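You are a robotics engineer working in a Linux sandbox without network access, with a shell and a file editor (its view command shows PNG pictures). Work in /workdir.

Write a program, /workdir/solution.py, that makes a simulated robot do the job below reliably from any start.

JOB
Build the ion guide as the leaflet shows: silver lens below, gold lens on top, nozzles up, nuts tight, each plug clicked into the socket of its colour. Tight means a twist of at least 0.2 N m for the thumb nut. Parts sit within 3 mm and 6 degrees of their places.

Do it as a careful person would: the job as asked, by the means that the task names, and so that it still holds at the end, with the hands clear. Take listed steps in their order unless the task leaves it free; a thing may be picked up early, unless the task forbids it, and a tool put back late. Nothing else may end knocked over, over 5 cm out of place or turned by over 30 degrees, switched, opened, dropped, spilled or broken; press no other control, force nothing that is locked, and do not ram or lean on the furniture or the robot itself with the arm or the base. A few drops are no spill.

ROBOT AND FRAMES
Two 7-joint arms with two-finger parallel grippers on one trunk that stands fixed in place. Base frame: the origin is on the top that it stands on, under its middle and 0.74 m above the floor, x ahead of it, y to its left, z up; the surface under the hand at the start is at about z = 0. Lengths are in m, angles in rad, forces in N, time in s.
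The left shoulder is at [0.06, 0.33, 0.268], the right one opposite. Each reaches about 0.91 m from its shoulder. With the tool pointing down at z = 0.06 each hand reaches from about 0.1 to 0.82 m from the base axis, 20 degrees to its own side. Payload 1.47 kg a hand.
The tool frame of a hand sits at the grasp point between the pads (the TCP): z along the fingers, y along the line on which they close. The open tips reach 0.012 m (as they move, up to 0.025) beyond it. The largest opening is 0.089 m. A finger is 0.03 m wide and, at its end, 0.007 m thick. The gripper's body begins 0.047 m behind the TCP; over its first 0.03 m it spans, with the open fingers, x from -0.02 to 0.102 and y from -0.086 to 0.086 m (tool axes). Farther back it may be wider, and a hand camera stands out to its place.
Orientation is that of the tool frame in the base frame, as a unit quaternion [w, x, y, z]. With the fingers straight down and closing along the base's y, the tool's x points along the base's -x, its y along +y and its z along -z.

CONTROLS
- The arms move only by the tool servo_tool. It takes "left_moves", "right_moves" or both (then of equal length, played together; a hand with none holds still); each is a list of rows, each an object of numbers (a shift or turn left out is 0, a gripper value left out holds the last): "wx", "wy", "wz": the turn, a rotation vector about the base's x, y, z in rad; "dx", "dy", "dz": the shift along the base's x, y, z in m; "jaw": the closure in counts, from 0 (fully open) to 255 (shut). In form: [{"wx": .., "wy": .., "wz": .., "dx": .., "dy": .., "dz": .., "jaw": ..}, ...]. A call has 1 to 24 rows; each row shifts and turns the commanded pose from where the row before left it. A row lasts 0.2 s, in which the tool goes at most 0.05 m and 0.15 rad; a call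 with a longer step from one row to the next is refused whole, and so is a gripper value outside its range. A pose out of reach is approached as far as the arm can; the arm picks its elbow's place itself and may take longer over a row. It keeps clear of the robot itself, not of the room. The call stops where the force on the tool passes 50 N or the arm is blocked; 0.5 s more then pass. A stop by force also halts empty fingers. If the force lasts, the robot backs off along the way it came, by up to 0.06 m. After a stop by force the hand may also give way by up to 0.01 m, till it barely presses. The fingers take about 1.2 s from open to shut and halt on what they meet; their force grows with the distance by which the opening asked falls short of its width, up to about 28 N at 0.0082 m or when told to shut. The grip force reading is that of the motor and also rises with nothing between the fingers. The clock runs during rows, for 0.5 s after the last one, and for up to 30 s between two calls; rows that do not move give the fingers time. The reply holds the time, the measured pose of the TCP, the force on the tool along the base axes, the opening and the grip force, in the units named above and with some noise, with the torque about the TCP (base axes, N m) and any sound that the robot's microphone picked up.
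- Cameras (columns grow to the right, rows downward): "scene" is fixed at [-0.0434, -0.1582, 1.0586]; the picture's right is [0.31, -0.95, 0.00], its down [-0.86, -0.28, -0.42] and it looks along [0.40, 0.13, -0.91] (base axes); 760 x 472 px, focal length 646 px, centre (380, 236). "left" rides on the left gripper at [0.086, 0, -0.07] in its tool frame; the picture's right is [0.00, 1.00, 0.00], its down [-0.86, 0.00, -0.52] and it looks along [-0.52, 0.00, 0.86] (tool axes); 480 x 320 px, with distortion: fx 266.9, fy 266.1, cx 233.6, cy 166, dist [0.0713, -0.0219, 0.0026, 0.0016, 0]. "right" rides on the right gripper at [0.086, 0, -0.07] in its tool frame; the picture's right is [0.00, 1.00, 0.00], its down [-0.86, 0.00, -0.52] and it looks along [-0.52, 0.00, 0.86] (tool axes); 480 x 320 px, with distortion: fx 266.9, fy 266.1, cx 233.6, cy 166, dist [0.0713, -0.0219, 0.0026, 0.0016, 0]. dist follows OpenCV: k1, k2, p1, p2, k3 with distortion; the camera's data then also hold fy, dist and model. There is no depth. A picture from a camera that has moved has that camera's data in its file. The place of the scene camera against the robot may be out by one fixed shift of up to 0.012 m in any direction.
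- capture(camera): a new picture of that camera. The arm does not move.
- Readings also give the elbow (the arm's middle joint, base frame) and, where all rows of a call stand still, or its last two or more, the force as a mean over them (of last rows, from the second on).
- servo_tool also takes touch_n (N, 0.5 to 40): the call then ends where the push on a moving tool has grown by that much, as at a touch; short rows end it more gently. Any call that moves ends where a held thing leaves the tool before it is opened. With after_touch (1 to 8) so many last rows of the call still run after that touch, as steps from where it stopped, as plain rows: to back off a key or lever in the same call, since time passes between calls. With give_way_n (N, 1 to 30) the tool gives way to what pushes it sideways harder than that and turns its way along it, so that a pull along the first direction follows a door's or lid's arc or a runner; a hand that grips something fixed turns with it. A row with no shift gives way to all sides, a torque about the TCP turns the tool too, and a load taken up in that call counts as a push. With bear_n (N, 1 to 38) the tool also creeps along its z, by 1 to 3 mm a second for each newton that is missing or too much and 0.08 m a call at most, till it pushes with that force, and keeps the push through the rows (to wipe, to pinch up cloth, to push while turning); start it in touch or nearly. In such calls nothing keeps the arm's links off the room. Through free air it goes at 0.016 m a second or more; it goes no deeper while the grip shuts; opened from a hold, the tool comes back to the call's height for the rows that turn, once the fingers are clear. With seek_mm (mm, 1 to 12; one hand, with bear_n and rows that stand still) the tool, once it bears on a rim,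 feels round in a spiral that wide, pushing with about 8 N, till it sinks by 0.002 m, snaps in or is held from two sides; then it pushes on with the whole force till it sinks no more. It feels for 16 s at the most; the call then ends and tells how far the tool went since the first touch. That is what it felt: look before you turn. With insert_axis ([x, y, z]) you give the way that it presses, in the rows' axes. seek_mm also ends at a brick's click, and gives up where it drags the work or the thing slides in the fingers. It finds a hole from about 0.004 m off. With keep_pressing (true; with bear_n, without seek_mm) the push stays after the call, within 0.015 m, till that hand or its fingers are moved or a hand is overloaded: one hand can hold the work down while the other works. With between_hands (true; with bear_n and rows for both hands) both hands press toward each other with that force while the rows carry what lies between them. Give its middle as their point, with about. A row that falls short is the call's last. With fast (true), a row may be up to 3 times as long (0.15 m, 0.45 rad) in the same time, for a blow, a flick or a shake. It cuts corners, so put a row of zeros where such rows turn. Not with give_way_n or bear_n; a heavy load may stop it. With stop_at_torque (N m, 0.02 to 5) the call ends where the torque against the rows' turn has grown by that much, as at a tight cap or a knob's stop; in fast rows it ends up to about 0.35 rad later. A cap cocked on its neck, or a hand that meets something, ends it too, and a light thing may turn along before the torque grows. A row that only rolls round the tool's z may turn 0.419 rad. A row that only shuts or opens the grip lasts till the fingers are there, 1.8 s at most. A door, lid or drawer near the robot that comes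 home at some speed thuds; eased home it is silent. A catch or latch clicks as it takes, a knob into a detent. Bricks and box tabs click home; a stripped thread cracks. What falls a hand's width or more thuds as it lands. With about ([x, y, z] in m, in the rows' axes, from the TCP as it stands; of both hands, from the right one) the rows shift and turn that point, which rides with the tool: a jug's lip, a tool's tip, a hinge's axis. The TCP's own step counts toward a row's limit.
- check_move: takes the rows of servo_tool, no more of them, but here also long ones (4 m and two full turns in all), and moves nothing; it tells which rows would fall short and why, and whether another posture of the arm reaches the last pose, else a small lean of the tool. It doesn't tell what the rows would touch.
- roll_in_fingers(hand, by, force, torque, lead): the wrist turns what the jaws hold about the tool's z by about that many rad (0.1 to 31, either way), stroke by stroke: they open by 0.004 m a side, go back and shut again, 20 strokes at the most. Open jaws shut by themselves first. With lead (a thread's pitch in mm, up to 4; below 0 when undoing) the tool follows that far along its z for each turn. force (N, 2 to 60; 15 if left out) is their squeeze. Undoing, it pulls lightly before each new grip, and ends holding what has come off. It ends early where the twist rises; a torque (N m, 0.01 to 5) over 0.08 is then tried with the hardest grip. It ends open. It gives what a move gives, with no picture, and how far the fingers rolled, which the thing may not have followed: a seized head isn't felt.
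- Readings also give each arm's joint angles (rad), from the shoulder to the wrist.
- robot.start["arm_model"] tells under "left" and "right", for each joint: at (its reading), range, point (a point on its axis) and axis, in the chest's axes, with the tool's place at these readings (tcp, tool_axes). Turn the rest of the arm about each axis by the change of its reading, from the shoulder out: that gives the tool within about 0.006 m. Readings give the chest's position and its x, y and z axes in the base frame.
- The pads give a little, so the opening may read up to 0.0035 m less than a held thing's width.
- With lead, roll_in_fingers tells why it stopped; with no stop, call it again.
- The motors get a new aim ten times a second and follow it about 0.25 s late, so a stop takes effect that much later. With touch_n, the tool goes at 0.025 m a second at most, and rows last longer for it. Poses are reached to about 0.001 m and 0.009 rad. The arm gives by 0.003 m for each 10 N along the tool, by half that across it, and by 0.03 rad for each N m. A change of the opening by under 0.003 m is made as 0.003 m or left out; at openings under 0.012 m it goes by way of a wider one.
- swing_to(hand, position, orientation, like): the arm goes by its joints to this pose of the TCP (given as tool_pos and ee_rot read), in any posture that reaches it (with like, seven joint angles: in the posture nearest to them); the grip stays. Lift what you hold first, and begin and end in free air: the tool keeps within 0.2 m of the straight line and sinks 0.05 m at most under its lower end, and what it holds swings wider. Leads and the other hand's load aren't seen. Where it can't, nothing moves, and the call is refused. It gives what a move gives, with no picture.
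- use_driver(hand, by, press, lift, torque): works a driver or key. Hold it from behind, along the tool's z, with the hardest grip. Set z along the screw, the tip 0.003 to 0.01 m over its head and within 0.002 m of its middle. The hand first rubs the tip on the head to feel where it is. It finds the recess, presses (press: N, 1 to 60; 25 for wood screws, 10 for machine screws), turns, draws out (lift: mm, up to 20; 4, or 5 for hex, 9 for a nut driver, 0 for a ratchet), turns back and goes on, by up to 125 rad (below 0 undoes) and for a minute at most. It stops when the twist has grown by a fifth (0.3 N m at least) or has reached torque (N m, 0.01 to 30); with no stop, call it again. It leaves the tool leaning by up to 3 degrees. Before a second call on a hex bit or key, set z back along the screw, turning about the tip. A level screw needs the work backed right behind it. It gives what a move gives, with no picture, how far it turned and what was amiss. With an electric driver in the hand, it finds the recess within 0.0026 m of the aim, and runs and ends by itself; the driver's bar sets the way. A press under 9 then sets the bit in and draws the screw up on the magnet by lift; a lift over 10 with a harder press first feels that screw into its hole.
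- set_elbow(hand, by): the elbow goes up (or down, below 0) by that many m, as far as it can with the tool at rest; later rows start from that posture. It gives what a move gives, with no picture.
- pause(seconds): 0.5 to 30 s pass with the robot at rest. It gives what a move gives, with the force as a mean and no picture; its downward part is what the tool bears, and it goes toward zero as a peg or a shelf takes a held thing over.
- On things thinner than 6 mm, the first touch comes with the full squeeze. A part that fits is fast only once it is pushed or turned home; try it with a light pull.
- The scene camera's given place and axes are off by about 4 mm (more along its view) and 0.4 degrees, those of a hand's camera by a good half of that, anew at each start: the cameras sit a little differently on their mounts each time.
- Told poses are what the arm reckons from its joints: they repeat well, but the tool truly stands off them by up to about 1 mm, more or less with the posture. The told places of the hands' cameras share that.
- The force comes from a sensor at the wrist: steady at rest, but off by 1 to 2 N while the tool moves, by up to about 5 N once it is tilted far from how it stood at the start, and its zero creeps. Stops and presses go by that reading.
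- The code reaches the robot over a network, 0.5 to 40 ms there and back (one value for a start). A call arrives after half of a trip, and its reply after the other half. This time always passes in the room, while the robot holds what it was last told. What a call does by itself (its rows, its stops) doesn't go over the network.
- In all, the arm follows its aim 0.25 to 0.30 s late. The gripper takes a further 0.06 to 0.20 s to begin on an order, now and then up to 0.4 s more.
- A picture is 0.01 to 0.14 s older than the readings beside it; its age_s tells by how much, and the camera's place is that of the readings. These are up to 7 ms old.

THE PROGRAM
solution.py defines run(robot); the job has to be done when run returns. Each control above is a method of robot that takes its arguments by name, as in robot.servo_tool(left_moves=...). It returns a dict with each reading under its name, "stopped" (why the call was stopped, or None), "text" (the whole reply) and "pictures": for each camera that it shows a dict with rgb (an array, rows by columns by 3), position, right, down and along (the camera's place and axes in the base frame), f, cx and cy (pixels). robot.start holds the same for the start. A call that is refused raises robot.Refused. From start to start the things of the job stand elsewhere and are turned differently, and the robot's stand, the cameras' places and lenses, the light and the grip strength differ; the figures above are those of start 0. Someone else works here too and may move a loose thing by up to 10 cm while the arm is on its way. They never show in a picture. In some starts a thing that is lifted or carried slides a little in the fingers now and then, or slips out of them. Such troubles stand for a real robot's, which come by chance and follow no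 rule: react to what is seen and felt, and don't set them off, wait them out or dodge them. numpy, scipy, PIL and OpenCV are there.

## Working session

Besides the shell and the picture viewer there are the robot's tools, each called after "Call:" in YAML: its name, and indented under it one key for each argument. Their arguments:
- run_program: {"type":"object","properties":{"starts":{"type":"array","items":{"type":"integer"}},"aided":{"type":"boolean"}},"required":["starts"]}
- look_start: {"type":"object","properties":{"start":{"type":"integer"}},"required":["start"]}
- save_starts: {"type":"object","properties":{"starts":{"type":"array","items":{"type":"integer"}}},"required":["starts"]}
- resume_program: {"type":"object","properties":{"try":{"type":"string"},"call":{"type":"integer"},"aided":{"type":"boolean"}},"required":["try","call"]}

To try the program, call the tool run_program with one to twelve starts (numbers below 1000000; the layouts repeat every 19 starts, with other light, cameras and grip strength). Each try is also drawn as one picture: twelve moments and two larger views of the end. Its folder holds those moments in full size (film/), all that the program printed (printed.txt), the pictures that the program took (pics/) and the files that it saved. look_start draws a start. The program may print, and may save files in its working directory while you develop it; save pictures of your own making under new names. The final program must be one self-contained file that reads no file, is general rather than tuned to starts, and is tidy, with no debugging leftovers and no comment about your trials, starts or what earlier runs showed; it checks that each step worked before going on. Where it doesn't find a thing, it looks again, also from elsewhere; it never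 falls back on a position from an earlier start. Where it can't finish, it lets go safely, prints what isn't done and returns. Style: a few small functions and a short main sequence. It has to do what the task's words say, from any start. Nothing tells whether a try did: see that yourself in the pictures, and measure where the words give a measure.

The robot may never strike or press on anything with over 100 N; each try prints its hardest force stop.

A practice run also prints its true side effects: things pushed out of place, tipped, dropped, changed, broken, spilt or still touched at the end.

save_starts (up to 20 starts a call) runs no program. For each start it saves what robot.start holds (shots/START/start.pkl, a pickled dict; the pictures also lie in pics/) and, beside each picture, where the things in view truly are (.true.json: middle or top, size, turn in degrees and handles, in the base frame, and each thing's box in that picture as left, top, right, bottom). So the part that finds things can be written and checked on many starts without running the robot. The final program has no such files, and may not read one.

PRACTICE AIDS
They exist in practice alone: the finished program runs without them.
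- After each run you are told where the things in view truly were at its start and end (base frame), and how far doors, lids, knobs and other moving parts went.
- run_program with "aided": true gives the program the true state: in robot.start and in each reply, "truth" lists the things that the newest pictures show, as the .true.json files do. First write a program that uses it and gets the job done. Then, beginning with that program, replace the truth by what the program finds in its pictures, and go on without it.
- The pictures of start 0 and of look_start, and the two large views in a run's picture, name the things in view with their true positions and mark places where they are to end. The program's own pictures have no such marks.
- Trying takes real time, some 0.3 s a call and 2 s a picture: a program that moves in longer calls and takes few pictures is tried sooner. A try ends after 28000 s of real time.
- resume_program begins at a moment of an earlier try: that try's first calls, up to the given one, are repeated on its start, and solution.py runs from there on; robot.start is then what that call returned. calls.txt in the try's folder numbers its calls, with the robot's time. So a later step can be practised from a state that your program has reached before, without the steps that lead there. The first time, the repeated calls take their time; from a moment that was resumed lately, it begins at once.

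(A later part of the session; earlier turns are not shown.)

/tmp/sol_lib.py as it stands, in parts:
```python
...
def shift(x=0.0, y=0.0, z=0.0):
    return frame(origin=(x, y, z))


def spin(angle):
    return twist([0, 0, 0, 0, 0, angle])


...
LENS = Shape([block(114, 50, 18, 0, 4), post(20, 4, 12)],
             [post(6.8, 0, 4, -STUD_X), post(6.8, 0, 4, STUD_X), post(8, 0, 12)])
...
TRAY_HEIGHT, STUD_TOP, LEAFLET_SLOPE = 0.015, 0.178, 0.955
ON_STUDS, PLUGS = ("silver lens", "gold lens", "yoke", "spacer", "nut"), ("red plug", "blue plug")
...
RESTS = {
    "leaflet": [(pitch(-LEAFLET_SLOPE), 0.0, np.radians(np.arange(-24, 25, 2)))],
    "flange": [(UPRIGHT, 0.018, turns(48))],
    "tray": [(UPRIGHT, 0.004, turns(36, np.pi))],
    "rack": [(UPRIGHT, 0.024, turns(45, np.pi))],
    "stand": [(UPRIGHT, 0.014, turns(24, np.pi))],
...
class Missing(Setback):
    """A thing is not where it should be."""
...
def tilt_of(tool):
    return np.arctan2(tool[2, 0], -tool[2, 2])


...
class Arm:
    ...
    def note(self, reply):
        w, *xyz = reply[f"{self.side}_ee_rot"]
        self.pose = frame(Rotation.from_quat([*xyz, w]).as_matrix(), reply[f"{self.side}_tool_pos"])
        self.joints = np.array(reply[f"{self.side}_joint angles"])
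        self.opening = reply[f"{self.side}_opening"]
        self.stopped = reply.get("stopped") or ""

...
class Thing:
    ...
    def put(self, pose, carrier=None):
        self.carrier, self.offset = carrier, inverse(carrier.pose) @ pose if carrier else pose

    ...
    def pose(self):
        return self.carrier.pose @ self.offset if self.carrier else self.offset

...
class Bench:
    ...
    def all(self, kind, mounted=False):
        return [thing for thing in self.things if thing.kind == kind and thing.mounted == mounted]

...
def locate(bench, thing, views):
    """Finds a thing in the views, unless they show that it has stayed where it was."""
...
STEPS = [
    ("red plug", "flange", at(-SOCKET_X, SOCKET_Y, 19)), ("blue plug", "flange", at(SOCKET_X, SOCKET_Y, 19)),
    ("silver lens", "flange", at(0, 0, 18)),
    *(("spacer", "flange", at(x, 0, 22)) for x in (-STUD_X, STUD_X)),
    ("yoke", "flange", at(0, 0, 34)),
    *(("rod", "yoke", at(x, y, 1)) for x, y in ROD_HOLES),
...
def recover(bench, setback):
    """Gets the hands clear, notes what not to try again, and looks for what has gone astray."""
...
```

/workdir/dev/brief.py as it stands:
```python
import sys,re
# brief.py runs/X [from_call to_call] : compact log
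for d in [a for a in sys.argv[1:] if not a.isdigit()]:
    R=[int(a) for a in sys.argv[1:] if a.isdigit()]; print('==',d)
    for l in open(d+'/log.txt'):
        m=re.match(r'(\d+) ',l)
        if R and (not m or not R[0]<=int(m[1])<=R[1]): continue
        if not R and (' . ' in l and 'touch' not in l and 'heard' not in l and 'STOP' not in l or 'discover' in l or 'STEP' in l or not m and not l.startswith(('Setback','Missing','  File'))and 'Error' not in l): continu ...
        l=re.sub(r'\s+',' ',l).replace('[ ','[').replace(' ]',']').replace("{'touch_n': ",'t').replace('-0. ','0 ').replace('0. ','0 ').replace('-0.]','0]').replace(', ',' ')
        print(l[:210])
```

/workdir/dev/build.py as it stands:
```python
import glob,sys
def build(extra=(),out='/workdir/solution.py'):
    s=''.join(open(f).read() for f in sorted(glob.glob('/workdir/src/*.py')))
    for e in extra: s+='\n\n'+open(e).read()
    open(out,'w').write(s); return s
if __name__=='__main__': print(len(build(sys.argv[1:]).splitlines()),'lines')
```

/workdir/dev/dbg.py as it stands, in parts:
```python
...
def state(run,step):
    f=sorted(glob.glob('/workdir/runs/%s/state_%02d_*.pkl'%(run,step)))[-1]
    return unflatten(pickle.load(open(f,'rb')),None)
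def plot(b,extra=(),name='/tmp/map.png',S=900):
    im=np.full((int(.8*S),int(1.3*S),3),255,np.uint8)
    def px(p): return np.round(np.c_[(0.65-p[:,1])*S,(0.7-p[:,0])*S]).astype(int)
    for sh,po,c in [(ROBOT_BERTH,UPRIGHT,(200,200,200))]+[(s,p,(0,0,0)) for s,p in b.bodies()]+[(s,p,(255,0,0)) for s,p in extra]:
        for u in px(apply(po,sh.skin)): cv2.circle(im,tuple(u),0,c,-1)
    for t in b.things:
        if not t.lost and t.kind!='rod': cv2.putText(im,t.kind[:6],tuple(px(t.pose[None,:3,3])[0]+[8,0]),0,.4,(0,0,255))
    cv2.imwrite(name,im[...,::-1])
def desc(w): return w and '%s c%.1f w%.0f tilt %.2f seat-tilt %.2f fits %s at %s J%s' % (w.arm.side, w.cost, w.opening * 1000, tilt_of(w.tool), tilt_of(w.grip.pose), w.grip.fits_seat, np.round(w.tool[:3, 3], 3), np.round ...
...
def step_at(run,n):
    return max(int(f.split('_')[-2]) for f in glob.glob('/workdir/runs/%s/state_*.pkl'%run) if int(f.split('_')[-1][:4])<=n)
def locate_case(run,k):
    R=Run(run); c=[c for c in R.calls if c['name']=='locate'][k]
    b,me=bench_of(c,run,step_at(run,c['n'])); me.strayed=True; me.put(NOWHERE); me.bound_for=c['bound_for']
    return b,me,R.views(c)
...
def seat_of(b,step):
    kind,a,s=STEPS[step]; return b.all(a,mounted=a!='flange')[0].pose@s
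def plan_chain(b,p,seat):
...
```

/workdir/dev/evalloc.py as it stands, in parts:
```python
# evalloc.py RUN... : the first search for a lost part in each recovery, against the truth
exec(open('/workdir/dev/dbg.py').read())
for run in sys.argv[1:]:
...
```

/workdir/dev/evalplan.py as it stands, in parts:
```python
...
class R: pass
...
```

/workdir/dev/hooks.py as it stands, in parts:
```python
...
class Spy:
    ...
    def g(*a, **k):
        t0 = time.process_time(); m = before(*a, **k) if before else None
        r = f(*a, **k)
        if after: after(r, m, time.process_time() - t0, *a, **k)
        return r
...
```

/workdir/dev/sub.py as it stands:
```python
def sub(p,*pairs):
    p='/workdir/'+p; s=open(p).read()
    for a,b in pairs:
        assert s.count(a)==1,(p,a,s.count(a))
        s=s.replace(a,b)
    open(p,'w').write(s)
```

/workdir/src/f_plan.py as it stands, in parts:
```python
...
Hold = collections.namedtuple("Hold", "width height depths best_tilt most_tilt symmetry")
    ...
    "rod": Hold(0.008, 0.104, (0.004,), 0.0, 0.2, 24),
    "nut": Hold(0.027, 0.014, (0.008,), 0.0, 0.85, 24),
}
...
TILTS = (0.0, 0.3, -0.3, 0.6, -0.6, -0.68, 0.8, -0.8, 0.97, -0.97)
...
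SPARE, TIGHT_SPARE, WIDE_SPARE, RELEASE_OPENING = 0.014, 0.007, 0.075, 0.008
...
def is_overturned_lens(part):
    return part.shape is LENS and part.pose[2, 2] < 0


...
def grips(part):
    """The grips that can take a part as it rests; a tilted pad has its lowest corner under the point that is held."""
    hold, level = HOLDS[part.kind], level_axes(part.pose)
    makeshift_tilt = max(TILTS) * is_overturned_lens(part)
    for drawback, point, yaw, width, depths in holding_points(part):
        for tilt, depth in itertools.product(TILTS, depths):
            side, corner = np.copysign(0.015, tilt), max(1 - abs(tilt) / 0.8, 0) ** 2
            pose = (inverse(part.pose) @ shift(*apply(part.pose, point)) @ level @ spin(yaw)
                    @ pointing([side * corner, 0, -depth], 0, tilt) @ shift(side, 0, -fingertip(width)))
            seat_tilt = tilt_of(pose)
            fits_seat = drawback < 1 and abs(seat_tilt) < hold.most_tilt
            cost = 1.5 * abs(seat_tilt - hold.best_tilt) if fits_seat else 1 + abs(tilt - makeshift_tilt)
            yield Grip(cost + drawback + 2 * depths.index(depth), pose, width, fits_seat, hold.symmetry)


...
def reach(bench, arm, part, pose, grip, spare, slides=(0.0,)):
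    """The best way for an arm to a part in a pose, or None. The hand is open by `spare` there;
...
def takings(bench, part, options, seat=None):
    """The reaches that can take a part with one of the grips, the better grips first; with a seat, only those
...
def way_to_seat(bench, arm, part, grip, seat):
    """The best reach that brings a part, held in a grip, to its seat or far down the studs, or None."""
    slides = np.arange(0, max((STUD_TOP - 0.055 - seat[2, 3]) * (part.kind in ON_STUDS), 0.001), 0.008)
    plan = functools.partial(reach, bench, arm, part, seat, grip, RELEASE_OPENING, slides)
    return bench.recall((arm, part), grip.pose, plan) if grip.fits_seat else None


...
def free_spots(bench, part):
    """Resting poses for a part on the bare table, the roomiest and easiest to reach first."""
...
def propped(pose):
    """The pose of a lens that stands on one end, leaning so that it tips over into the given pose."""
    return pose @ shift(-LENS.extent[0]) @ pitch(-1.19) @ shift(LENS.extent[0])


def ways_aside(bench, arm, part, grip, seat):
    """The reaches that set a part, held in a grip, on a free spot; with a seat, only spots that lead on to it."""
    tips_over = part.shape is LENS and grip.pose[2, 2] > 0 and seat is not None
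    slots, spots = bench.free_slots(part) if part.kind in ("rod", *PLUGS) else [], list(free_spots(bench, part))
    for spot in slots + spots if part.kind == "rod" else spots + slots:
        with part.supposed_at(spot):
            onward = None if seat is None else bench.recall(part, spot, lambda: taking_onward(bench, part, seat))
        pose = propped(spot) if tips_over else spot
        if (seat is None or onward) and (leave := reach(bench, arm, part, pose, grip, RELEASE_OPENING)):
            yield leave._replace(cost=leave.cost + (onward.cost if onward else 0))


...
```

```bash
cd /workdir && cat > /tmp/t11.py <<'E'
exec(open('/workdir/dev/dbg.py').read())
run,n=[('149',886),('148',1245),('135',169),('149',836)][int(sys.argv[1])]
run='031_start'+run; R=Run(run); k=[c['n'] for c in R.calls if c['name']=='locate'].index(n); st=step_at(run,n)
b,me,V=locate_case(run,k); locate(b,me,V); plot(b,name='/tmp/m%s.png'%sys.argv[1]); seat=b.flange.pose@STEPS[st][2]; t0=time.time()
print(run,st,STEPS[st][0],np.round(me.pose,2)); print([desc(w) for w in itertools.islice(takings(b,me,grips(me)),4)])
print(plan_chain(b,me,seat),time.time()-t0)
if me.kind=='spacer':
    me.put(shift(.25,.1)); print([(round(tilt_of(g.pose),2),[bool(way_to_seat(b,a,me,g,seat)) for a in b.arms]) for g in grips(me)])
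E
(OMP_NUM_THREADS=1 timeout 400 python /tmp/t11.py 0 >/tmp/o0 & OMP_NUM_THREADS=1 timeout 400 python /tmp/t11.py 1 >/tmp/o1; wait); cat /tmp/o0 /tmp/o1 | sed 's/np.float64//g'; python -c "
import cv2,numpy as np
cv2.imwrite('/tmp/map.png',np.hstack([cv2.imread('/tmp/m%d.png'%i)[150:650,150:1050] for i in (0,1)]))"
```

```text
031_start149 14 nut [[ 0.56 -0.83  0.    0.16]
 [-0.83 -0.56 -0.   -0.25]
 [ 0.    0.   -1.    0.02]
 [ 0.    0.    0.    1.  ]]
[]
FAIL 79.87816166877747
031_start148 11 spacer [[ 0.11 -0.02 -0.99  0.24]
 [ 0.    1.   -0.02  0.01]
 [ 0.99  0.    0.11  0.01]
 [ 0.    0.    0.    1.  ]]
['left c2.3 w31 tilt -0.00 seat-tilt 1.46 fits False at [0.234 0.014 0.029] J[ 1.3 -0.4 -0.2  2.3 -0.1  1.3 -2. ]', 'right c2.2 w31 tilt -0.00 seat-tilt 1.46 fits False at [0.234 0.014 0.029] J[ 1.3 -0.3 -0.2  2.2 -0.1  1.3 -2. ]', 'left c2.3 w31 tilt -0.00 seat-tilt -1.46 fits False at [0.234 0.014 0.029] J[ 0.9 -0.4  0.1  2.3  0.   1.3  1. ]', 'right c2.2 w31 tilt -0.00 seat-tilt -1.46 fits False at [0.234 0.014 0.029] J[ 1.  -0.3  0.1  2.2  0.   1.3  1.1]']
via(r t0.3 c2.2 g1.3 at z10 to [0.22 0.07] zz0.0 48s) via(l t-0.3 c2.1 g1.3 at z5 to [0.22 0.07] zz0.0 44s) via(r t-0.0 c2.1 g1.0 at z6 to [0.23 0.06] zz0.0 40s) shove([ 0.04 -0.07]) shove([-0.07 -0.04]) LONG 243.23327922821045
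[((-0.0), [True, True]), ((0.3), [True, True]), ((-0.3), [True, True]), ((0.6), [True, True]), ((-0.6), [True, True]), ((-0.68), [True, True]), ((0.8), [True, True]), ((-0.8), [True, True]), ((0.97), [False, False]), ((-0.97), [False, False])]
```

View /tmp/map.png

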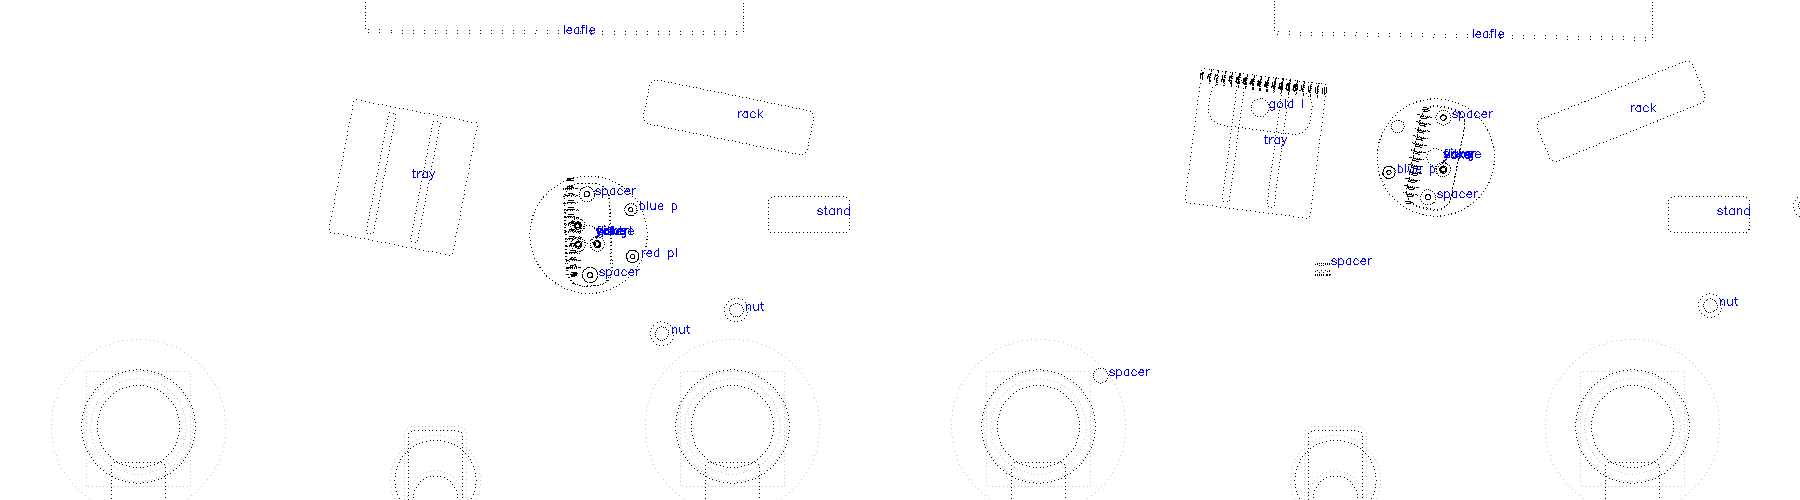

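```bash
cd /workdir && cat > /tmp/e8.py <<'E'
exec(open('/workdir/dev/sub.py').read())
sub('src/f_plan.py',
('''Hold(0.027, 0.014, (0.008,), 0.0, 0.85, 24)''','''Hold(0.027, 0.014, (0.008, 0.005), 0.0, 0.85, 24)'''),
('''    slides = np.arange(0, max((STUD_TOP - 0.055 - seat[2, 3]) * (part.kind in ON_STUDS), 0.001), 0.008)
''','''    highest = STUD_TOP - (0.009 if part.kind == "spacer" else 0.055) if part.kind in ON_STUDS else 0
    slides = np.arange(0, np.clip(highest - seat[2, 3], 0.001, 0.105), 0.008)
'''))
E
python /tmp/e8.py && python dev/build.py && cat > /tmp/t12.py <<'E'
exec(open('/workdir/dev/dbg.py').read())
rng=np.random.default_rng(int(sys.argv[1]))
run=['029_start114','029_start125'][int(sys.argv[1])%2]
for st,ri in [(11,1),(12,1),(3,1),(14,1),(14,2),(15,2),(15,1),(0,1),(1,1),(2,2),(13,2),(13,1)]:
    b=state(run,st); kind=STEPS[st][0]; me=b.all(kind)[0]; me.strayed=True
    spots=list(free_spots(b,me)); me.put(shift(*spots[rng.integers(len(spots))][:2,3])@spin(rng.uniform(0,6.3))@RESTS[kind][ri][0]); t0=time.time()
    print(st,kind,ri,np.round(me.pose[:2,3],2),plan_chain(b,me,seat_of(b,st)),'%.0fs'%(time.time()-t0),flush=True)
E
(OMP_NUM_THREADS=1 timeout 400 python /tmp/t12.py 0 >/tmp/o0 & OMP_NUM_THREADS=1 timeout 400 python /tmp/t12.py 1 >/tmp/o1; wait); cat /tmp/o0 /tmp/o1
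```

```text
1708 lines
11 spacer 1 [0.14 0.11] via(l t-0.0 c2.3 g1.0 at z6 to [ 0.27 -0.12] zz0.0 40s) SEAT(left c6.1 w31 tilt 0.80 seat-t) 47s
12 spacer 1 [ 0.29 -0.2 ] via(r t-0.3 c2.1 g1.3 at z7 to [ 0.29 -0.12] zz0.0 50s) SEAT(left c6.1 w31 tilt 0.80 seat-t) 63s
3 spacer 1 [ 0.28 -0.12] SEAT(right c7.1 w31 tilt 0.97 seat-) 14s
11 spacer 1 [ 0.16 -0.06] via(l t-0.3 c2.2 g1.3 at z7 to [ 0.4  -0.25] zz0.0 51s) SEAT(right c5.6 w31 tilt 0.97 seat-) 63s
12 spacer 1 [ 0.4  -0.26] SEAT(right c6.5 w31 tilt 0.97 seat-) 10s
3 spacer 1 [0.34 0.01] shove([0.03 0.07]) via(r t-0.0 c2.0 g1.0 at z6 to [0.38 0.09] zz0.0 70s) SEAT(left c6.5 w31 tilt 0.80 seat-t) 114s
```

```bash
cd /workdir && cat > /tmp/e9.py <<'E'
exec(open('/workdir/dev/sub.py').read())
sub('src/f_plan.py',
('''    makeshift_tilt = max(TILTS) * is_overturned_lens(part)
''','''    makeshift_tilt = max(TILTS) * (part.pose[2, 2] < -0.8)
'''),
('''    tips_over = part.shape is LENS and grip.pose[2, 2] > 0 and seat is not None
''','''    turning = part.strayed and grip.pose[2, 2] > 0.5 and seat is not None
'''),
('''        pose = propped(spot) if tips_over else spot
        if (seat is None or onward) and (leave := reach(bench, arm, part, pose, grip, RELEASE_OPENING)):
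''','''        pose = propped(spot) if turning and part.shape is LENS else spot
        slides = (0.0, 0.009, 0.016) if turning and part.kind != "rod" and abs(spot[2, 2]) < 0.1 else (0.0,)
        if (seat is None or onward) and (leave := reach(bench, arm, part, pose, grip, RELEASE_OPENING, slides)):
'''))
E
python /tmp/e9.py && python dev/build.py && sed -i 's/^for st,ri in .*/for st,ri in [[(14,2),(14,1),(2,2),(13,1)],[(15,2),(0,1),(13,2),(15,1)]][int(sys.argv[1])]:/' /tmp/t12.py
(OMP_NUM_THREADS=1 timeout 240 python /tmp/t12.py 0 >/tmp/o0 & OMP_NUM_THREADS=1 timeout 240 python /tmp/t12.py 1 >/tmp/o1; wait); cat /tmp/o0 /tmp/o1
```

```text
1709 lines
14 nut 2 [0.13 0.12] via(l t-0.0 c2.3 g1.0 at z14 to [ 0.21 -0.09] zz0.0 37s) SEAT(right c4.7 w41 tilt 0.97 seat-) 42s
14 nut 1 [ 0.14 -0.1 ] via(l t1.0 c4.0 g3.0 at z-7 to [ 0.27 -0.14] zz0.0 41s) SEAT(right c5.5 w41 tilt 0.97 seat-) 48s
2 silver lens 2 [ 0.28 -0.12] via(r t0.8 c3.1 g2.2 at z-19 to [0.22 0.18] zz-1.0 11s) via(r t1.0 c3.6 g2.0 at z-17 to [ 0.33 -0.22] zz0.4 10s) TIP 21s
13 gold lens 1 [ 0.16 -0.08] SEAT(left c3.9 w64 tilt -0.00 seat-) 0s
15 nut 2 [ 0.31 -0.08] via(l t-0.0 c2.0 g1.0 at z14 to [0.37 0.07] zz0.0 35s) SEAT(left c4.0 w41 tilt 0.97 seat-t) 41s
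0 red plug 1 [ 0.22 -0.16] via(r t1.0 c2.6 g1.0 at z1 to [0.35 0.02] zz0.0 50s) SEAT(left c3.0 w28 tilt 0.97 seat-t) 53s
13 gold lens 2 [0.14 0.18] shove([0.07 0.03]) via(r t-0.0 c4.0 g3.0 at z-15 to [ 0.44 -0.3 ] zz-1.0 23s) via(r t1.0 c3.9 g2.0 at z-17 to [ 0.44 -0.3 ] zz-1.0 21s) via(r t1.0 c3.0 g2.0 at z-17 to [ 0.12 -0.12] zz0.4 19s) TIP 105s
```

```bash
cd /workdir && cat dev/resume.py; cat dev/build.py; ls runs/029_start120/; grep -n "^19[0-3]\b" runs/029_start120/calls.txt | cut -c1-200; sed -n 185,196p runs/029_start120/calls.txt | cut -c1-160; grep "^18[89] \|^19[0-3] " runs/029_start120/log.txt | cut -c1-200; ls -d runs/*120*
```

```text
# python dev/resume.py RUN STEP [LAST] : builds solution.py that goes on from the state before STEP; prints the call number
import sys,glob,pickle,re
sys.path.insert(0,'/workdir/dev'); from build import build
run,step=sys.argv[1],int(sys.argv[2]); last=int(sys.argv[3]) if len(sys.argv)>3 else 99
f=sorted(glob.glob('/workdir/runs/%s/state_%02d_*.pkl'%(run,step)))[-1]; d=pickle.load(open(f,'rb'))
refused=sum('REFUSED' in l and int(l.split()[0])<=d['n'] for l in open('/workdir/runs/%s/log.txt'%run))
open('/tmp/x_resume.py','w').write('''
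def real_run(robot):
    bench = unflatten(pickle.loads(%r), robot); STATE['step'] = %d
    try:
        for step in STEPS[%d:%d]: persist(bench, install, *step)
        if %d > 15: persist(bench, tighten)
    except Failure as failure: print('FAILURE', failure)
    leave_off(bench)
'''%(pickle.dumps(d),step-1,step,last+1,last)+''.join(open(e).read() for e in sys.argv[4:]))
build(['/workdir/dev/hooks.py','/tmp/x_resume.py']); print('call',d['n']-refused)
import glob,sys
def build(extra=(),out='/workdir/solution.py'):
    s=''.join(open(f).read() for f in sorted(glob.glob('/workdir/src/*.py')))
    for e in extra: s+='\n\n'+open(e).read()
    open(out,'w').write(s); return s
if __name__=='__main__': print(len(build(sys.argv[1:]).splitlines()),'lines')
calls.txt
film
film.png
log.txt
pics
printed.txt
rec.pkl
solution.py
state_00_0002.pkl
state_00_0105.pkl
state_01_0149.pkl
state_02_0176.pkl
190:190 286.5 s servo_tool
191:191 288.9 s swing_to
192:192 290.0 s pause
193:193 290.0 s capture
185 278.9 s servo_tool
186 280.4 s servo_tool
187 282.2 s servo_tool
188 284.0 s servo_tool
189 285.8 s servo_tool
190 286.5 s servo_tool
191 288.9 s swing_to
192 290.0 s pause
193 290.0 s capture
194 292.5 s swing_to
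195 293.6 s pause
196 293.6 s capture
188 279    . servo l [ -0.2  -0.2 -24.8]   -> [344.  283.   58.9] F [-0.1, 0.0, -0.2] Tz -0.01 w 0.064  
189 280    . servo l [  0.  -0. -25.]  {'touch_n': 7} -> [345.1 282.6  34.5] F [-0.1, -0.1, -0.1] Tz -0.01 w 0.064  
190 282    . servo l [0 0 0] 255  -> [344.8 282.7  34.1] F [-0.5, 0.1, 0.3] Tz -0.02 w 0.0499  
191 284    . servo l [  0.    0.  248.1]   -> [344.7 282.1 282.4] F [-0.1, -0.3, -0.2] Tz -0.02 w 0.0208 STOP the held thing left the tool {'heard': 'thud', 'stopped in row 6 (left hand)': 'the held t
191 284 RECOVER Missing('the silver lens is not where it should be')
192 286    . servo l [0 0 0] 71  -> [344.7 282.1 282.1] F [-0.3, -0.3, 0.0] Tz -0.01 w 0.064  
193 286    . servo l [0. 0. 0.]   -> [344.7 282.1 282.1] F [-0.2, -0.3, 0.0] Tz -0.01 w 0.064  
runs/029_start120
```

```bash
cd /workdir && cp -r src old/src_032 && cat > /tmp/x_lost.py <<'E'

_persist = persist
def persist(bench, task, *a):
    if not STATE.get('began'):
        STATE['began'] = 1
        for arm in bench.arms: arm.note(arm.robot.start); arm.aim = arm.pose
        recover(bench, Missing(bench.all(a[0])[0]))
    _persist(bench, task, *a)
E
python dev/resume.py 029_start120 2 2 /tmp/x_lost.py
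```

```text
call 176
```

Call:
resume_program:
  try: "029_start120"
  call: 189
  aided: true

```text
start 120: the program ran to its end; ended at 400 s after 84 calls; force stops 0; side effects: none; picture: runs/032_start120/film.png
truly, at the start (base frame, m): guide flange middle [0.258, 0.083, 0.089], turned 146.0 degrees; entrance lens middle [0.345, 0.282, 0.021], turned -89.0 degrees; exit lens middle [0.425, 0.283, 0.021], turned -89.0 degrees; rod yoke middle [0.073, 0.121, 0.005], turned -74.0 degrees; rod yoke middle [0.132, -0.136, 0.005], turned 113.0 degrees; lens spacer middle [-0.003, 0.205, 0.006], turned 68.0 degrees; lens spacer middle [0.302, 0.507, 0.006], turned 54.0 degrees; lens spacer middle [0.225, 0.457, 0.006], turned -52.0 degrees; pole rod middle [0.383, -0.068, 0.057], turned -77.0 degrees; pole rod middle [0.393, -0.113, 0.057], turned -77.0 degrees; pole rod middle [0.404, -0.158, 0.057], turned -77.0 degrees; pole rod middle [0.414, -0.203, 0.057], turned -77.0 degrees; thumb nut middle [0.479, -0.167, 0.01], turned -119.0 degrees; thumb nut middle [0.366, -0.359, 0.01], turned -94.0 degrees; red shorting plug middle [0.173, -0.293, 0.007], turned -14.0 degrees; blue shorting plug middle [0.464, -0.309, 0.007], turned 137.0 degrees
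truly, at the end (base frame, m): guide flange middle [0.258, 0.083, 0.089], turned 146.0 degrees; entrance lens middle [0.258, 0.083, 0.024], turned -34.0 degrees; exit lens middle [0.425, 0.283, 0.021], turned -89.0 degrees; rod yoke middle [0.073, 0.121, 0.005], turned -74.0 degrees; rod yoke middle [0.132, -0.136, 0.005], turned 113.0 degrees; lens spacer middle [-0.003, 0.205, 0.006], turned 68.0 degrees; lens spacer middle [0.302, 0.507, 0.006], turned 54.0 degrees; lens spacer middle [0.225, 0.457, 0.006], turned -52.0 degrees; lens spacer middle [0.131, 0.245, 0.006], turned 162.0 degrees; pole rod middle [0.383, -0.068, 0.057], turned -77.0 degrees; pole rod middle [0.393, -0.113, 0.057], turned -77.0 degrees; pole rod middle [0.404, -0.158, 0.057], turned -77.0 degrees; pole rod middle [0.414, -0.203, 0.057], turned -77.0 degrees; thumb nut middle [0.479, -0.167, 0.01], turned -119.0 degrees; thumb nut middle [0.366, -0.359, 0.01], turned -94.0 degrees; red shorting plug middle [0.306, 0.108, 0.036], turned -3.0 degrees
```

```bash
cd /workdir; python dev/brief.py runs/032_start120 | grep -v "swing" | cut -c1-200 | head -70
```

```text
== runs/032_start120
0 0 RECOVER Missing('the silver lens is not where it should be') 
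51 335 LOCATE silver lens 24.2s [0.359 0.284 0.021] axis [0 0 1.] err [-0.5 0.7 0.1] tilt 0 yaw -90.0 
51 335 PICK silver lens left c5.4 w64 tilt 0.00 at [0.359 0.284 0.034] J[0.3 -0.6 -0.1 2.4 -0.1 1.3 -1.3] 
58 370 measure silver lens q 0.83 moved [0.5 -0.8 0.2] [0 0 -0.004] err [0 -0.1 0.3] tilt 0 yaw -90.0 
60 372 . servo l [0 0 -25.] t7} -> [359.8 283. 33.4] F [-0.5 0.4 -0.6] Tz 0.0 w 0.064 
62 376 MOUNT silver lens left c3.2 w58 tilt -0.00 at [0.259 0.083 0.109] J[0.9 -0.6 0 2.4 0 1.3 0.3] 
70 382 held silver lens q 0.76 moved [-0.3 -0.1 0.5] [0 -0.004 0.001] err [-0.3 0.1 0.8] tilt 0 yaw -34.0 
70 382 measure flange q 0.85 moved [-0.3 -0.4 0] [0 -0.001 -0.006] err [0.2 -0.2 0] tilt 0 yaw 146.0 
74 385 held silver lens q 0.71 moved [0 0 0.1] [0 0 0.] err [-0.3 0 0.4] tilt 0 yaw -34.0 
76 388 . servo l [0 0 -10.] t6} -> [258.1 82.4 190.1] F [-0.2 0.6 -2.2] Tz -0.01 w 0.0499 
77 392 . servo l [0 0 -83.5] t10} -> [257.9 82.7 106.6] F [-0.2 0.6 -2.2] Tz 0.0 w 0.0499 
82 396 measure flange q 0.81 moved [0.3 -0.4 0.2] [0 0 0.001] err [0.6 -0.6 0.2] tilt 0 yaw 146.0 
82 396 measure silver lens q 0.47 moved [-0.1 0 2.] [-0.001 -0.001 0.] err [0.5 -0.6 2.2] tilt 0 yaw -34.0 
84 400 END 
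```

```bash
cd /workdir && python dev/brief.py runs/031_start151 1331 1700 | grep -v "swing" | cut -c1-180 | head -60; cat runs/031_start151/printed.txt
```

```text
== runs/031_start151
1331 1929 LOCATE gold lens 14.3s [0.374 0.04 0.014] axis [-0.01 0.01 -1.] err [-0.2 -0.7 2.8] tilt 180 yaw 16.0 
1331 1929 PICK gold lens left c3.8 w64 tilt 0.96 at [0.337 0.029 0.037] J[0.6 -0.4 0.6 2.4 -0.9 1.1 1.9] 
1334 1952 . servo l [0 0 0] 71 -> [337.3 29.3 284.9] F [0.5 2.2 0.5] Tz -0.23 w 0.0641 
1336 1953 . servo l [0 0 -197.3] -> [336.9 29. 86.8] F [-0.3 2.1 0.7] Tz -0.26 w 0.0641 
1338 1954 measure gold lens q 0.57 moved [-1.7 -0.4 -0.1] [0 0 0.002] err [-2. -1.1 2.7] tilt 180 yaw 16.0 
1339 1956 . servo l [-1.7 -0.5 -25.1] -> [335.3 28.9 61.7] F [0.0 1.6 1.0] Tz -0.18 w 0.0641 
1340 1957 . servo l [0 0 -25.] t7} -> [335.4 29.3 36.9] F [0.7 1.7 1.0] Tz -0.16 w 0.0641 
1341 1959 . servo l [0 0 0] 255 -> [335.4 29.4 36.8] F [0.4 2.1 0.5] Tz -0.26 w 0.05 
1342 1961 . servo l [0 0 247.4] -> [335.2 29.3 284.1] F [0.1 1.4 -1.3] Tz -0.16 w 0.05 
1342 1961 SET_DOWN gold lens left c4.6 w58 tilt -0.98 at [0.134 0.1 0.082] J[0.6 -0.3 0 2.2 0.6 2. 0.7] 
1347 1972 . servo l [0 0 -205.] -> [134.1 100.6 131.6] F [1.1 0.5 -1.3] Tz 0.07 w 0.05 
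1348 1975 . servo l [0 0 -52.] t6} -> [133.7 100.6 83.1] F [1.3 0.7 -1.5] Tz 0.1 w 0.05 STOP touch {'stopped in row 2 (left hand)': "the force on the tool changed by as much as was
1349 1976 . servo l [0 0 0] 88 -> [134.5 100.1 82.9] F [1.1 1.1 0.3] Tz 0.14 w 0.0583 
1350 1978 . servo l [0 0 253.9] -> [134.2 100.2 337.1] F [0.6 1.4 0.4] Tz 0.17 w 0.0583 
1350 1978 RECOVER Missing('the gold lens is not where it should be') 
1351 1980 . servo l [0 0 0] 0 -> [134.3 100.1 337.2] F [0.6 0.8 0.1] Tz 0.1 w 0.0884 
1400 2031 LOCATE gold lens 13.0s [0.138 0.1 0.006] axis [0 0 1.] err [0.6 0.1 0] tilt 0 yaw -180.0 
1400 2031 PICK gold lens right c4.0 w64 tilt -0.00 at [0.138 0.1 0.022] J[1.5 -0.1 -0.1 2. 0 1.2 -1.7] 
1402 2049 . servo r [0 0 0] 71 -> [137.8 100.1 281.5] F [0.1 -0.7 0.1] Tz -0.02 w 0.0641 
1404 2051 . servo r [0 0 -209.9] -> [138.3 99.9 72.1] F [0.4 -0.5 -0.2] Tz -0.01 w 0.0641 
1406 2052 measure gold lens q 0.84 moved [0.3 -0.1 0] [0 0 -0.001] err [1. 0 -0.1] tilt 0 yaw -180.0 
1407 2053 . servo r [0.3 -0.1 -25.] -> [137.9 100.8 46.7] F [0.6 -0.6 0.4] Tz -0.02 w 0.0641 
1408 2055 . servo r [0 0 -25.] t7} -> [138.3 100.1 21.6] F [0.4 -0.4 0.1] Tz -0.01 w 0.0641 
1409 2056 . servo r [0 0 0] 255 -> [138.7 101. 22.9] F [0.3 1.2 1.6] Tz -0.01 w 0.05 
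1410 2058 . servo r [0 0 259.9] -> [138. 99.7 280.6] F [0.3 -0.3 -1.8] Tz -0.01 w 0.05 
1410 2058 MOUNT gold lens right c0.8 w58 tilt -0.00 at [0.359 -0.125 0.178] J[0.5 -0.4 0.1 2.3 0 1.3 0.9] 
1413 2063 . servo r [12.9 37.9 -61.9] -> [372.3 -86.7 220.2] F [0.6 0.0 -1.5] Tz -0.01 w 0.05 
1416 2065 . servo r [-25.8 -75.7 0] -> [345.9 -162.9 219.4] F [0.6 -0.5 -1.9] Tz -0.02 w 0.05 
1418 2066 held gold lens q 0.83 moved [-0.6 0 0.1] [0 -0.003 0.001] err [-0.7 0.5 -0.4] tilt 0 yaw -19.0 
1418 2066 measure flange q 0.90 moved [0.7 -0.6 -2.] [-0.002 -0.005 0.002] err [0.5 0.3 -2.] tilt 0 yaw -18.0 
1419 2068 . servo r [12.9 37.9 0.] -> [359.9 -125.8 220.] F [0.3 -0.6 -1.8] Tz -0.01 w 0.05 
1420 2069 . servo r [-0.5 -0.1 -13.4] -> [358.8 -125.9 207.5] F [0.5 -0.3 -1.8] Tz -0.01 w 0.05 
1422 2070 held gold lens q 0.84 moved [0 0 0.] [0 -0.001 0.] err [-1.2 0.1 -0.4] tilt 1 yaw -19.0 
1423 2071 . servo r [0 0 -4.] -> [358.9 -125.9 203.] F [0.1 -0.4 -1.7] Tz -0.02 w 0.05 
1424 2073 . servo r [0 0 -10.] t6} -> [358.9 -125.8 192.6] F [0.3 -0.5 -1.7] Tz -0.02 w 0.05 
1425 2074 . servo r [0 0 -17.8] t10} -> [359. -125.4 179.] F [-2.0 -1.5 5.7] Tz 0.07 w 0.05 
1426 2076 . servo r [0 0 0] 88 -> [358.9 -125.5 179.3] F [0.3 -0.5 0.1] Tz -0.01 w 0.0583 
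1427 2077 . servo r [0 0 103.] -> [358.7 -126.5 278.3] F [0.4 -0.4 0.1] Tz -0.02 w 0.0583 
1428 2079 . servo r [57.2 -19.3 1.7] -> [415.2 -144.4 279.4] F [0.4 -0.5 0.1] Tz -0.02 w 0.0583 
1430 2080 measure flange q 0.84 moved [-0.7 0.2 -0.3] [0 0.002 -0.002] err [0.4 0.3 -0.3] tilt 0 yaw -18.0 
1430 2080 measure gold lens q 0.85 moved [-0.1 -0.1 0.3] [-0.002 -0.002 0.001] err [-0.6 0.2 0.1] tilt 0 yaw -19.0 
1430 2080 STEP 14 install nut 
1430 2080 PICK nut right c4.3 w88 tilt -0.60 at [0.119 -0.44 0.035] J[-1.2 -0.6 0 2.4 0 1.9 0.1] 
1432 2093 . servo r [0 0 0] 0 -> [130.5 -468.6 293.9] F [0.5 -0.5 -0.2] Tz 0.01 w 0.0884 
1434 2095 . servo r [-1.5 3. -217.8] -> [128.5 -466.1 76.] F [0.5 -0.6 -0.4] Tz 0.0 w 0.0884 
1436 2096 measure nut q 0.71 moved [-1.2 1.7 0] [0 0 0.] err [-0.2 1.3 -0.1] tilt 0 yaw -61.0 
1437 2097 . servo r [-6.3 14.8 -20.7] -> [122.5 -450.7 55.3] F [0.4 -0.6 -0.5] Tz -0.01 w 0.0884 
1438 2098 . servo r [-5.1 13.2 -20.6] t7} -> [117.3 -437.5 35.1] F [0.6 -0.8 -0.1] Tz 0.0 w 0.0884 
1439 2101 . servo r [0 0 0] 255 -> [118.2 -437.9 34.8] F [0.4 -0.5 0.0] Tz 0.0 w 0.0265 
1440 2104 . servo r [13. -31. 259.1] -> [130.4 -468.8 292.9] F [0.4 -0.3 -0.4] Tz 0.0 w 0.0265 
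1440 2104 MOUNT nut right c1.7 w35 tilt -0.60 at [0.315 -0.109 0.201] J[1.2 -0.4 0 2.3 -0.6 1.5 -1.1] 
1443 2108 . servo r [-30.1 -26.4 -61.] -> [285.2 -136. 233.] F [0.4 -0.8 -0.1] Tz -0.03 w 0.0265 
1446 2111 . servo r [60.2 52.7 -0.1] -> [344.7 -83.2 233.3] F [0.4 -0.4 0.3] Tz -0.05 w 0.0265 
1448 2112 held nut q 0.63 moved [0.3 0 -0.2] [0 0.001 0.] err [2.2 -2. 0.3] tilt 0 yaw 143.0 
1448 2112 measure flange q 0.69 moved [0.5 -0.5 -0.4] [-0.002 -0.001 0.007] err [0.6 -0.1 -0.4] tilt 0 yaw -18.0 
1449 2114 . servo r [-30.1 -26.4 0.1] -> [315.7 -108.2 232.7] F [0.4 -0.7 0.0] Tz -0.03 w 0.0265 
1450 2115 . servo r [-0.1 -0.7 -12.4] -> [315.1 -109.3 220.6] F [0.4 -0.4 0.1] Tz -0.04 w 0.0265 
1452 2116 held nut q 0.68 moved [0.1 0 -0.1] [0 0.001 0.] err [1.6 -2. -0.1] tilt 0 yaw 143.0 
1453 2117 . servo r [0.1 -0.1 -4.] -> [315.2 -109.4 216.3] F [0.3 -0.4 0.1] Tz -0.04 w 0.0265 
FAILURE rod no rod can be reached
FAILURE rod no rod can be reached
```

```bash
cd /workdir && python dev/brief.py runs/031_start151 270 297 | cut -c1-230; grep -c DROP runs/031_start151/log.txt; grep DROP runs/031_start151/log.txt
```

```text
== runs/031_start151
271 392 . servo r [37.9 -12.6 -70.] -> [400.2 -211.5 232.4] F [-0.2 -0.1 -0.5] Tz -0.01 w 0.0137 
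274 394 . servo r [-75.9 25.3 0.1] -> [324.6 -185.8 231.] F [0.2 -0.3 -0.3] Tz 0.01 w 0.0137 
276 396 held blue plug q 0.66 moved [-0.5 0.1 -0.3] [0 -0.006 0.] 
276 396 measure flange q 0.76 moved [0.1 -0.5 -0.1] [-0.001 0 0.003] err [0.4 0.5 -0.1] tilt 0 yaw -18.0 
277 397 . servo r [37.9 -12.6 -0.1] -> [363.3 -198.9 232.4] F [0.0 -0.3 -0.4] Tz -0.02 w 0.0137 
278 398 . servo r [0.3 -0.3 -162.4] -> [363.4 -199. 69.9] F [0.1 -0.1 -0.4] Tz 0.02 w 0.0137 
280 399 held blue plug q 0.65 moved [-0.1 0 -0.1] [0 -0.003 0.] err [0.3 -0.4 0.4] tilt 1 yaw -93.0 
281 400 . servo r [0 0 -4.1] -> [363. -199.1 65.3] F [0.3 -0.6 -0.2] Tz 0.02 w 0.0137 
282 402 . servo r [0 0 -10.] t6} -> [362.8 -199. 55.7] F [-0.5 -0.4 -0.2] Tz -0.01 w 0.0137 
283 404 . servo r [0 0 -17.] t28} -> [362.4 -199.3 52.6] F [-1.3 -0.2 0.4] Tz 0.1 w 0.0137 STOP touch {'heard': 'snap' 'stopped in row 7 (right hand)': "the force on the tool changed by as much as was asked; th
284 405 . servo r [0 0 0] 193 -> [362.7 -198.9 52.8] F [-0.1 -0.4 -0.1] Tz -0.01 w 0.0216 
285 407 . servo r [0 0 249.4] -> [362.6 -199.8 302.3] F [0.0 -0.4 -0.1] Tz -0.01 w 0.0216 
285 407 STEP 2 overturn silver lens 
285 407 STEP 2 install silver lens 
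285 407 PICK silver lens right c4.5 w64 tilt 0.00 at [0.287 0.101 0.034] J[1.1 0 0 1.8 0 1.3 -0.5] 
286 411 . swing r -> [287. 101.5 282.3] F [0.1 -0.3 -0.1] Tz 0.0 w 0.0216 
287 412 . servo r [0 0 0] 71 -> [287.1 101.3 282.2] F [0.2 -0.2 0.0] Tz 0.0 w 0.0635 
289 414 . servo r [0 0 -198.4] -> [287.8 101.3 83.5] F [0.2 -0.2 0.0] Tz 0.0 w 0.0635 
291 415 measure silver lens q 0.81 moved [0.4 0 0.1] [0 0 -0.001] err [-0.5 -0.7 0.1] tilt 0 yaw -90.0 
292 416 . servo r [0.4 0 -24.9] -> [287.9 101.5 58.5] F [0.1 -0.3 -0.2] Tz 0.01 w 0.0635 
293 418 . servo r [0 0 -25.] t7} -> [287.9 101.1 34.2] F [-0.3 -0.4 0.1] Tz 0.0 w 0.0635 
294 420 . servo r [0 0 0] 255 -> [287.8 101.1 34.] F [-0.2 -0.4 0.5] Tz 0.0 w 0.05 
295 421 . servo r [0 0 248.3] -> [287.6 100.8 281.5] F [0.1 -0.3 -1.9] Tz -0.01 w 0.05 
295 421 MOUNT silver lens right c3.2 w58 tilt 0.00 at [0.359 -0.126 0.109] J[0.5 -0.4 0.1 2.3 0 1.3 0.9] 
296 423 . swing r -> [346.9 -19.1 291.1] F [0.9 -0.9 -0.4] Tz -0.01 w 0.0128 stopped (right hand): the held thing left the tool {'heard': 'thud' 'stopped (right hand)': 'the held thing left the tool; the comman
296 423 RECOVER Missing('the silver lens is not where it should be') 
297 426 . swing r -> [271.6 -542.4 330.] F [0.0 -0.6 0.0] Tz 0.0 w 0.0 
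5
144 199 DROP blue plug lift [ 0.275 -0.52   0.164] [0. 0.]
485 726 DROP rod over [ 0.395 -0.105  0.344] [0. 0.]
661 952 DROP rod lift [ 0.408 -0.299  0.304] [0. 0.]
972 1403 DROP spacer swing [0.307 0.001 0.286] [ 0.001 -0.014]
1280 1874 DROP gold lens lift [0.344 0.032 0.17 ] [0. 0.]
```

```bash
cd /workdir && python dev/brief.py runs/031_start151 347 382 | cut -c1-200; ls runs/031_start151; grep -ril "dropped" runs/031_start1*/ --include=*.txt --include=*.json | head
```

```text
== runs/031_start151
347 477 LOCATE silver lens 23.2s [0.33 0.01 0.017] axis [-0.1 -0.16 0.98] err [-0.1 0.2 -0.2] tilt 11 yaw -107.0 
347 477 PICK silver lens left c4.6 w64 tilt 0.18 at [0.329 0.008 0.029] J[0.7 -0.1 0.2 2. -0.1 1.3 2.3] 
348 504 . swing r -> [272.2 -542.3 329.6] F [0.3 -0.4 0.1] Tz 0.0 w 0.0887 
349 507 . swing l -> [329. 7.7 283.8] F [0.2 0.3 0.2] Tz 0.01 w 0.0887 
350 508 . servo l [0 0 0] 71 -> [329. 7.8 283.7] F [0.0 0.6 0.3] Tz 0.0 w 0.0641 
352 510 . servo l [0 0 -205.] -> [328.6 7.9 79.1] F [-0.1 0.4 0.2] Tz 0.0 w 0.0641 
354 511 measure silver lens q 0.80 moved [0.2 -0.6 0.1] [0 0 -0.004] err [0.1 -0.4 -0.1] tilt 11 yaw -107.0 
355 512 . servo l [0.2 -0.6 -24.9] -> [328.9 7.1 54.2] F [-0.2 0.0 0.4] Tz 0.01 w 0.0641 
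356 514 . servo l [0 0 -25.] t7} -> [329.2 7.3 28.7] F [0.0 0.8 0.0] Tz 0.0 w 0.0641 
357 516 . servo l [0 0 0] 255 -> [329.3 7.2 28.9] F [0.0 0.6 0.2] Tz 0.01 w 0.05 
358 518 . servo l [0 0 254.8] -> [328.5 8. 284.] F [0.4 0.2 -1.2] Tz 0.02 w 0.05 
358 518 MOUNT silver lens left c3.0 w58 tilt -0.00 at [0.359 -0.126 0.109] J[1.1 0.2 -0.1 1.6 0 1.3 -2.5] 
359 524 . swing l -> [359.3 -125.3 282.] F [0.2 0.4 -1.7] Tz 0.01 w 0.05 
361 525 . servo l [-12.5 -38. -65.3] -> [347. -163.7 216.5] F [0.6 0.5 -1.8] Tz 0.01 w 0.05 
364 527 . servo l [25.1 76. -0.1] -> [371.3 -87. 215.9] F [-0.4 0.8 -1.8] Tz 0.01 w 0.05 
366 528 held silver lens q 0.64 moved [-0.3 0.1 -0.1] [0 -0.004 0.] err [0.3 -0.6 0.1] tilt 1 yaw -18.0 
366 528 measure flange q 0.73 moved [-0.4 0.1 0.2] [0.002 0.002 -0.004] err [0.2 0.3 0.2] tilt 0 yaw -18.0 
367 530 . servo l [-12.5 -38. 0.1] -> [360.2 -126. 216.3] F [-0.3 0.8 -1.8] Tz 0.01 w 0.05 
368 531 . servo l [0.1 -0.4 -12.2] -> [359.9 -125.3 205.1] F [-0.2 0.6 -1.6] Tz 0.01 w 0.05 
370 532 held silver lens q 0.62 moved [0 0 0.] [0 0 0] err [0 -0.4 1.] tilt 1 yaw -18.0 
371 534 . servo l [0 0 -4.] -> [358.9 -126.2 200.4] F [0.2 0.5 -1.6] Tz 0.01 w 0.05 
372 536 . servo l [0 0 -10.] t6} -> [359.3 -126.2 190.5] F [-0.1 0.3 -1.7] Tz 0.01 w 0.05 
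373 540 . servo l [0 0 -84.1] t10} -> [359.3 -126.4 106.1] F [-0.3 0.7 -1.6] Tz 0.01 w 0.05 
374 541 . servo l [0 0 0] 88 -> [359.3 -126.5 106.1] F [-0.3 0.4 0.2] Tz 0.01 w 0.0583 
375 542 . servo l [0 0 175.6] -> [359.6 -126.2 282.] F [-0.2 0.5 -0.1] Tz 0.01 w 0.0583 
376 543 . servo l [-57.3 19.4 -2.] -> [302.2 -106. 279.] F [0.3 0.5 -0.1] Tz 0.01 w 0.0583 
378 544 measure flange q 0.73 moved [-0.4 -0.7 0.4] [-0.001 0 -0.001] err [-0.3 -0.1 0.4] tilt 0 yaw -18.0 
378 544 measure silver lens q 0.63 moved [0.2 0.2 0.7] [0.001 0 0] err [-0.1 -1. 1.1] tilt 0 yaw -18.0 
378 544 STEP 3 install spacer 
378 544 PICK spacer left c3.9 w31 tilt 0.80 at [0.353 0.2 0.029] J[0.3 -0.2 0.5 2.1 -0.5 1.7 2.4] 
379 571 . swing l -> [353.4 200.3 286.5] F [0.1 0.7 0.4] Tz 0.01 w 0.0583 
380 572 . servo l [0 0 0] 166 -> [353.4 200.3 286.5] F [0.2 0.6 0.4] Tz 0.02 w 0.0311 
382 574 . servo l [0 0 -206.8] -> [353.9 200.3 79.] F [0.4 0.2 0.2] Tz 0.04 w 0.0311 
calls.txt
film
film.png
log.txt
pics
printed.txt
rec.pkl
solution.py
state_00_0002.pkl
state_00_0105.pkl
state_01_0133.pkl
state_02_0285.pkl
state_03_0378.pkl
state_04_0408.pkl
state_05_0439.pkl
state_06_0470.pkl
state_07_0590.pkl
state_08_0620.pkl
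state_09_0650.pkl
state_10_0765.pkl
state_11_0960.pkl
state_12_1055.pkl
state_13_1085.pkl
state_14_1430.pkl
state_15_1489.pkl
```

```bash
cd /workdir && python dev/build.py && wc -l solution.py && awk 'length>120' solution.py | wc -l && python -c "import ast;ast.parse(open('solution.py').read())" && grep -n "truth\|open(\|pickle" solution.py | head; diff -rq src old/src_032; ls runs | tail -5
```

```text
1709 lines
1709 solution.py
0
031_start146
031_start148
031_start149
031_start151
032_start120
```

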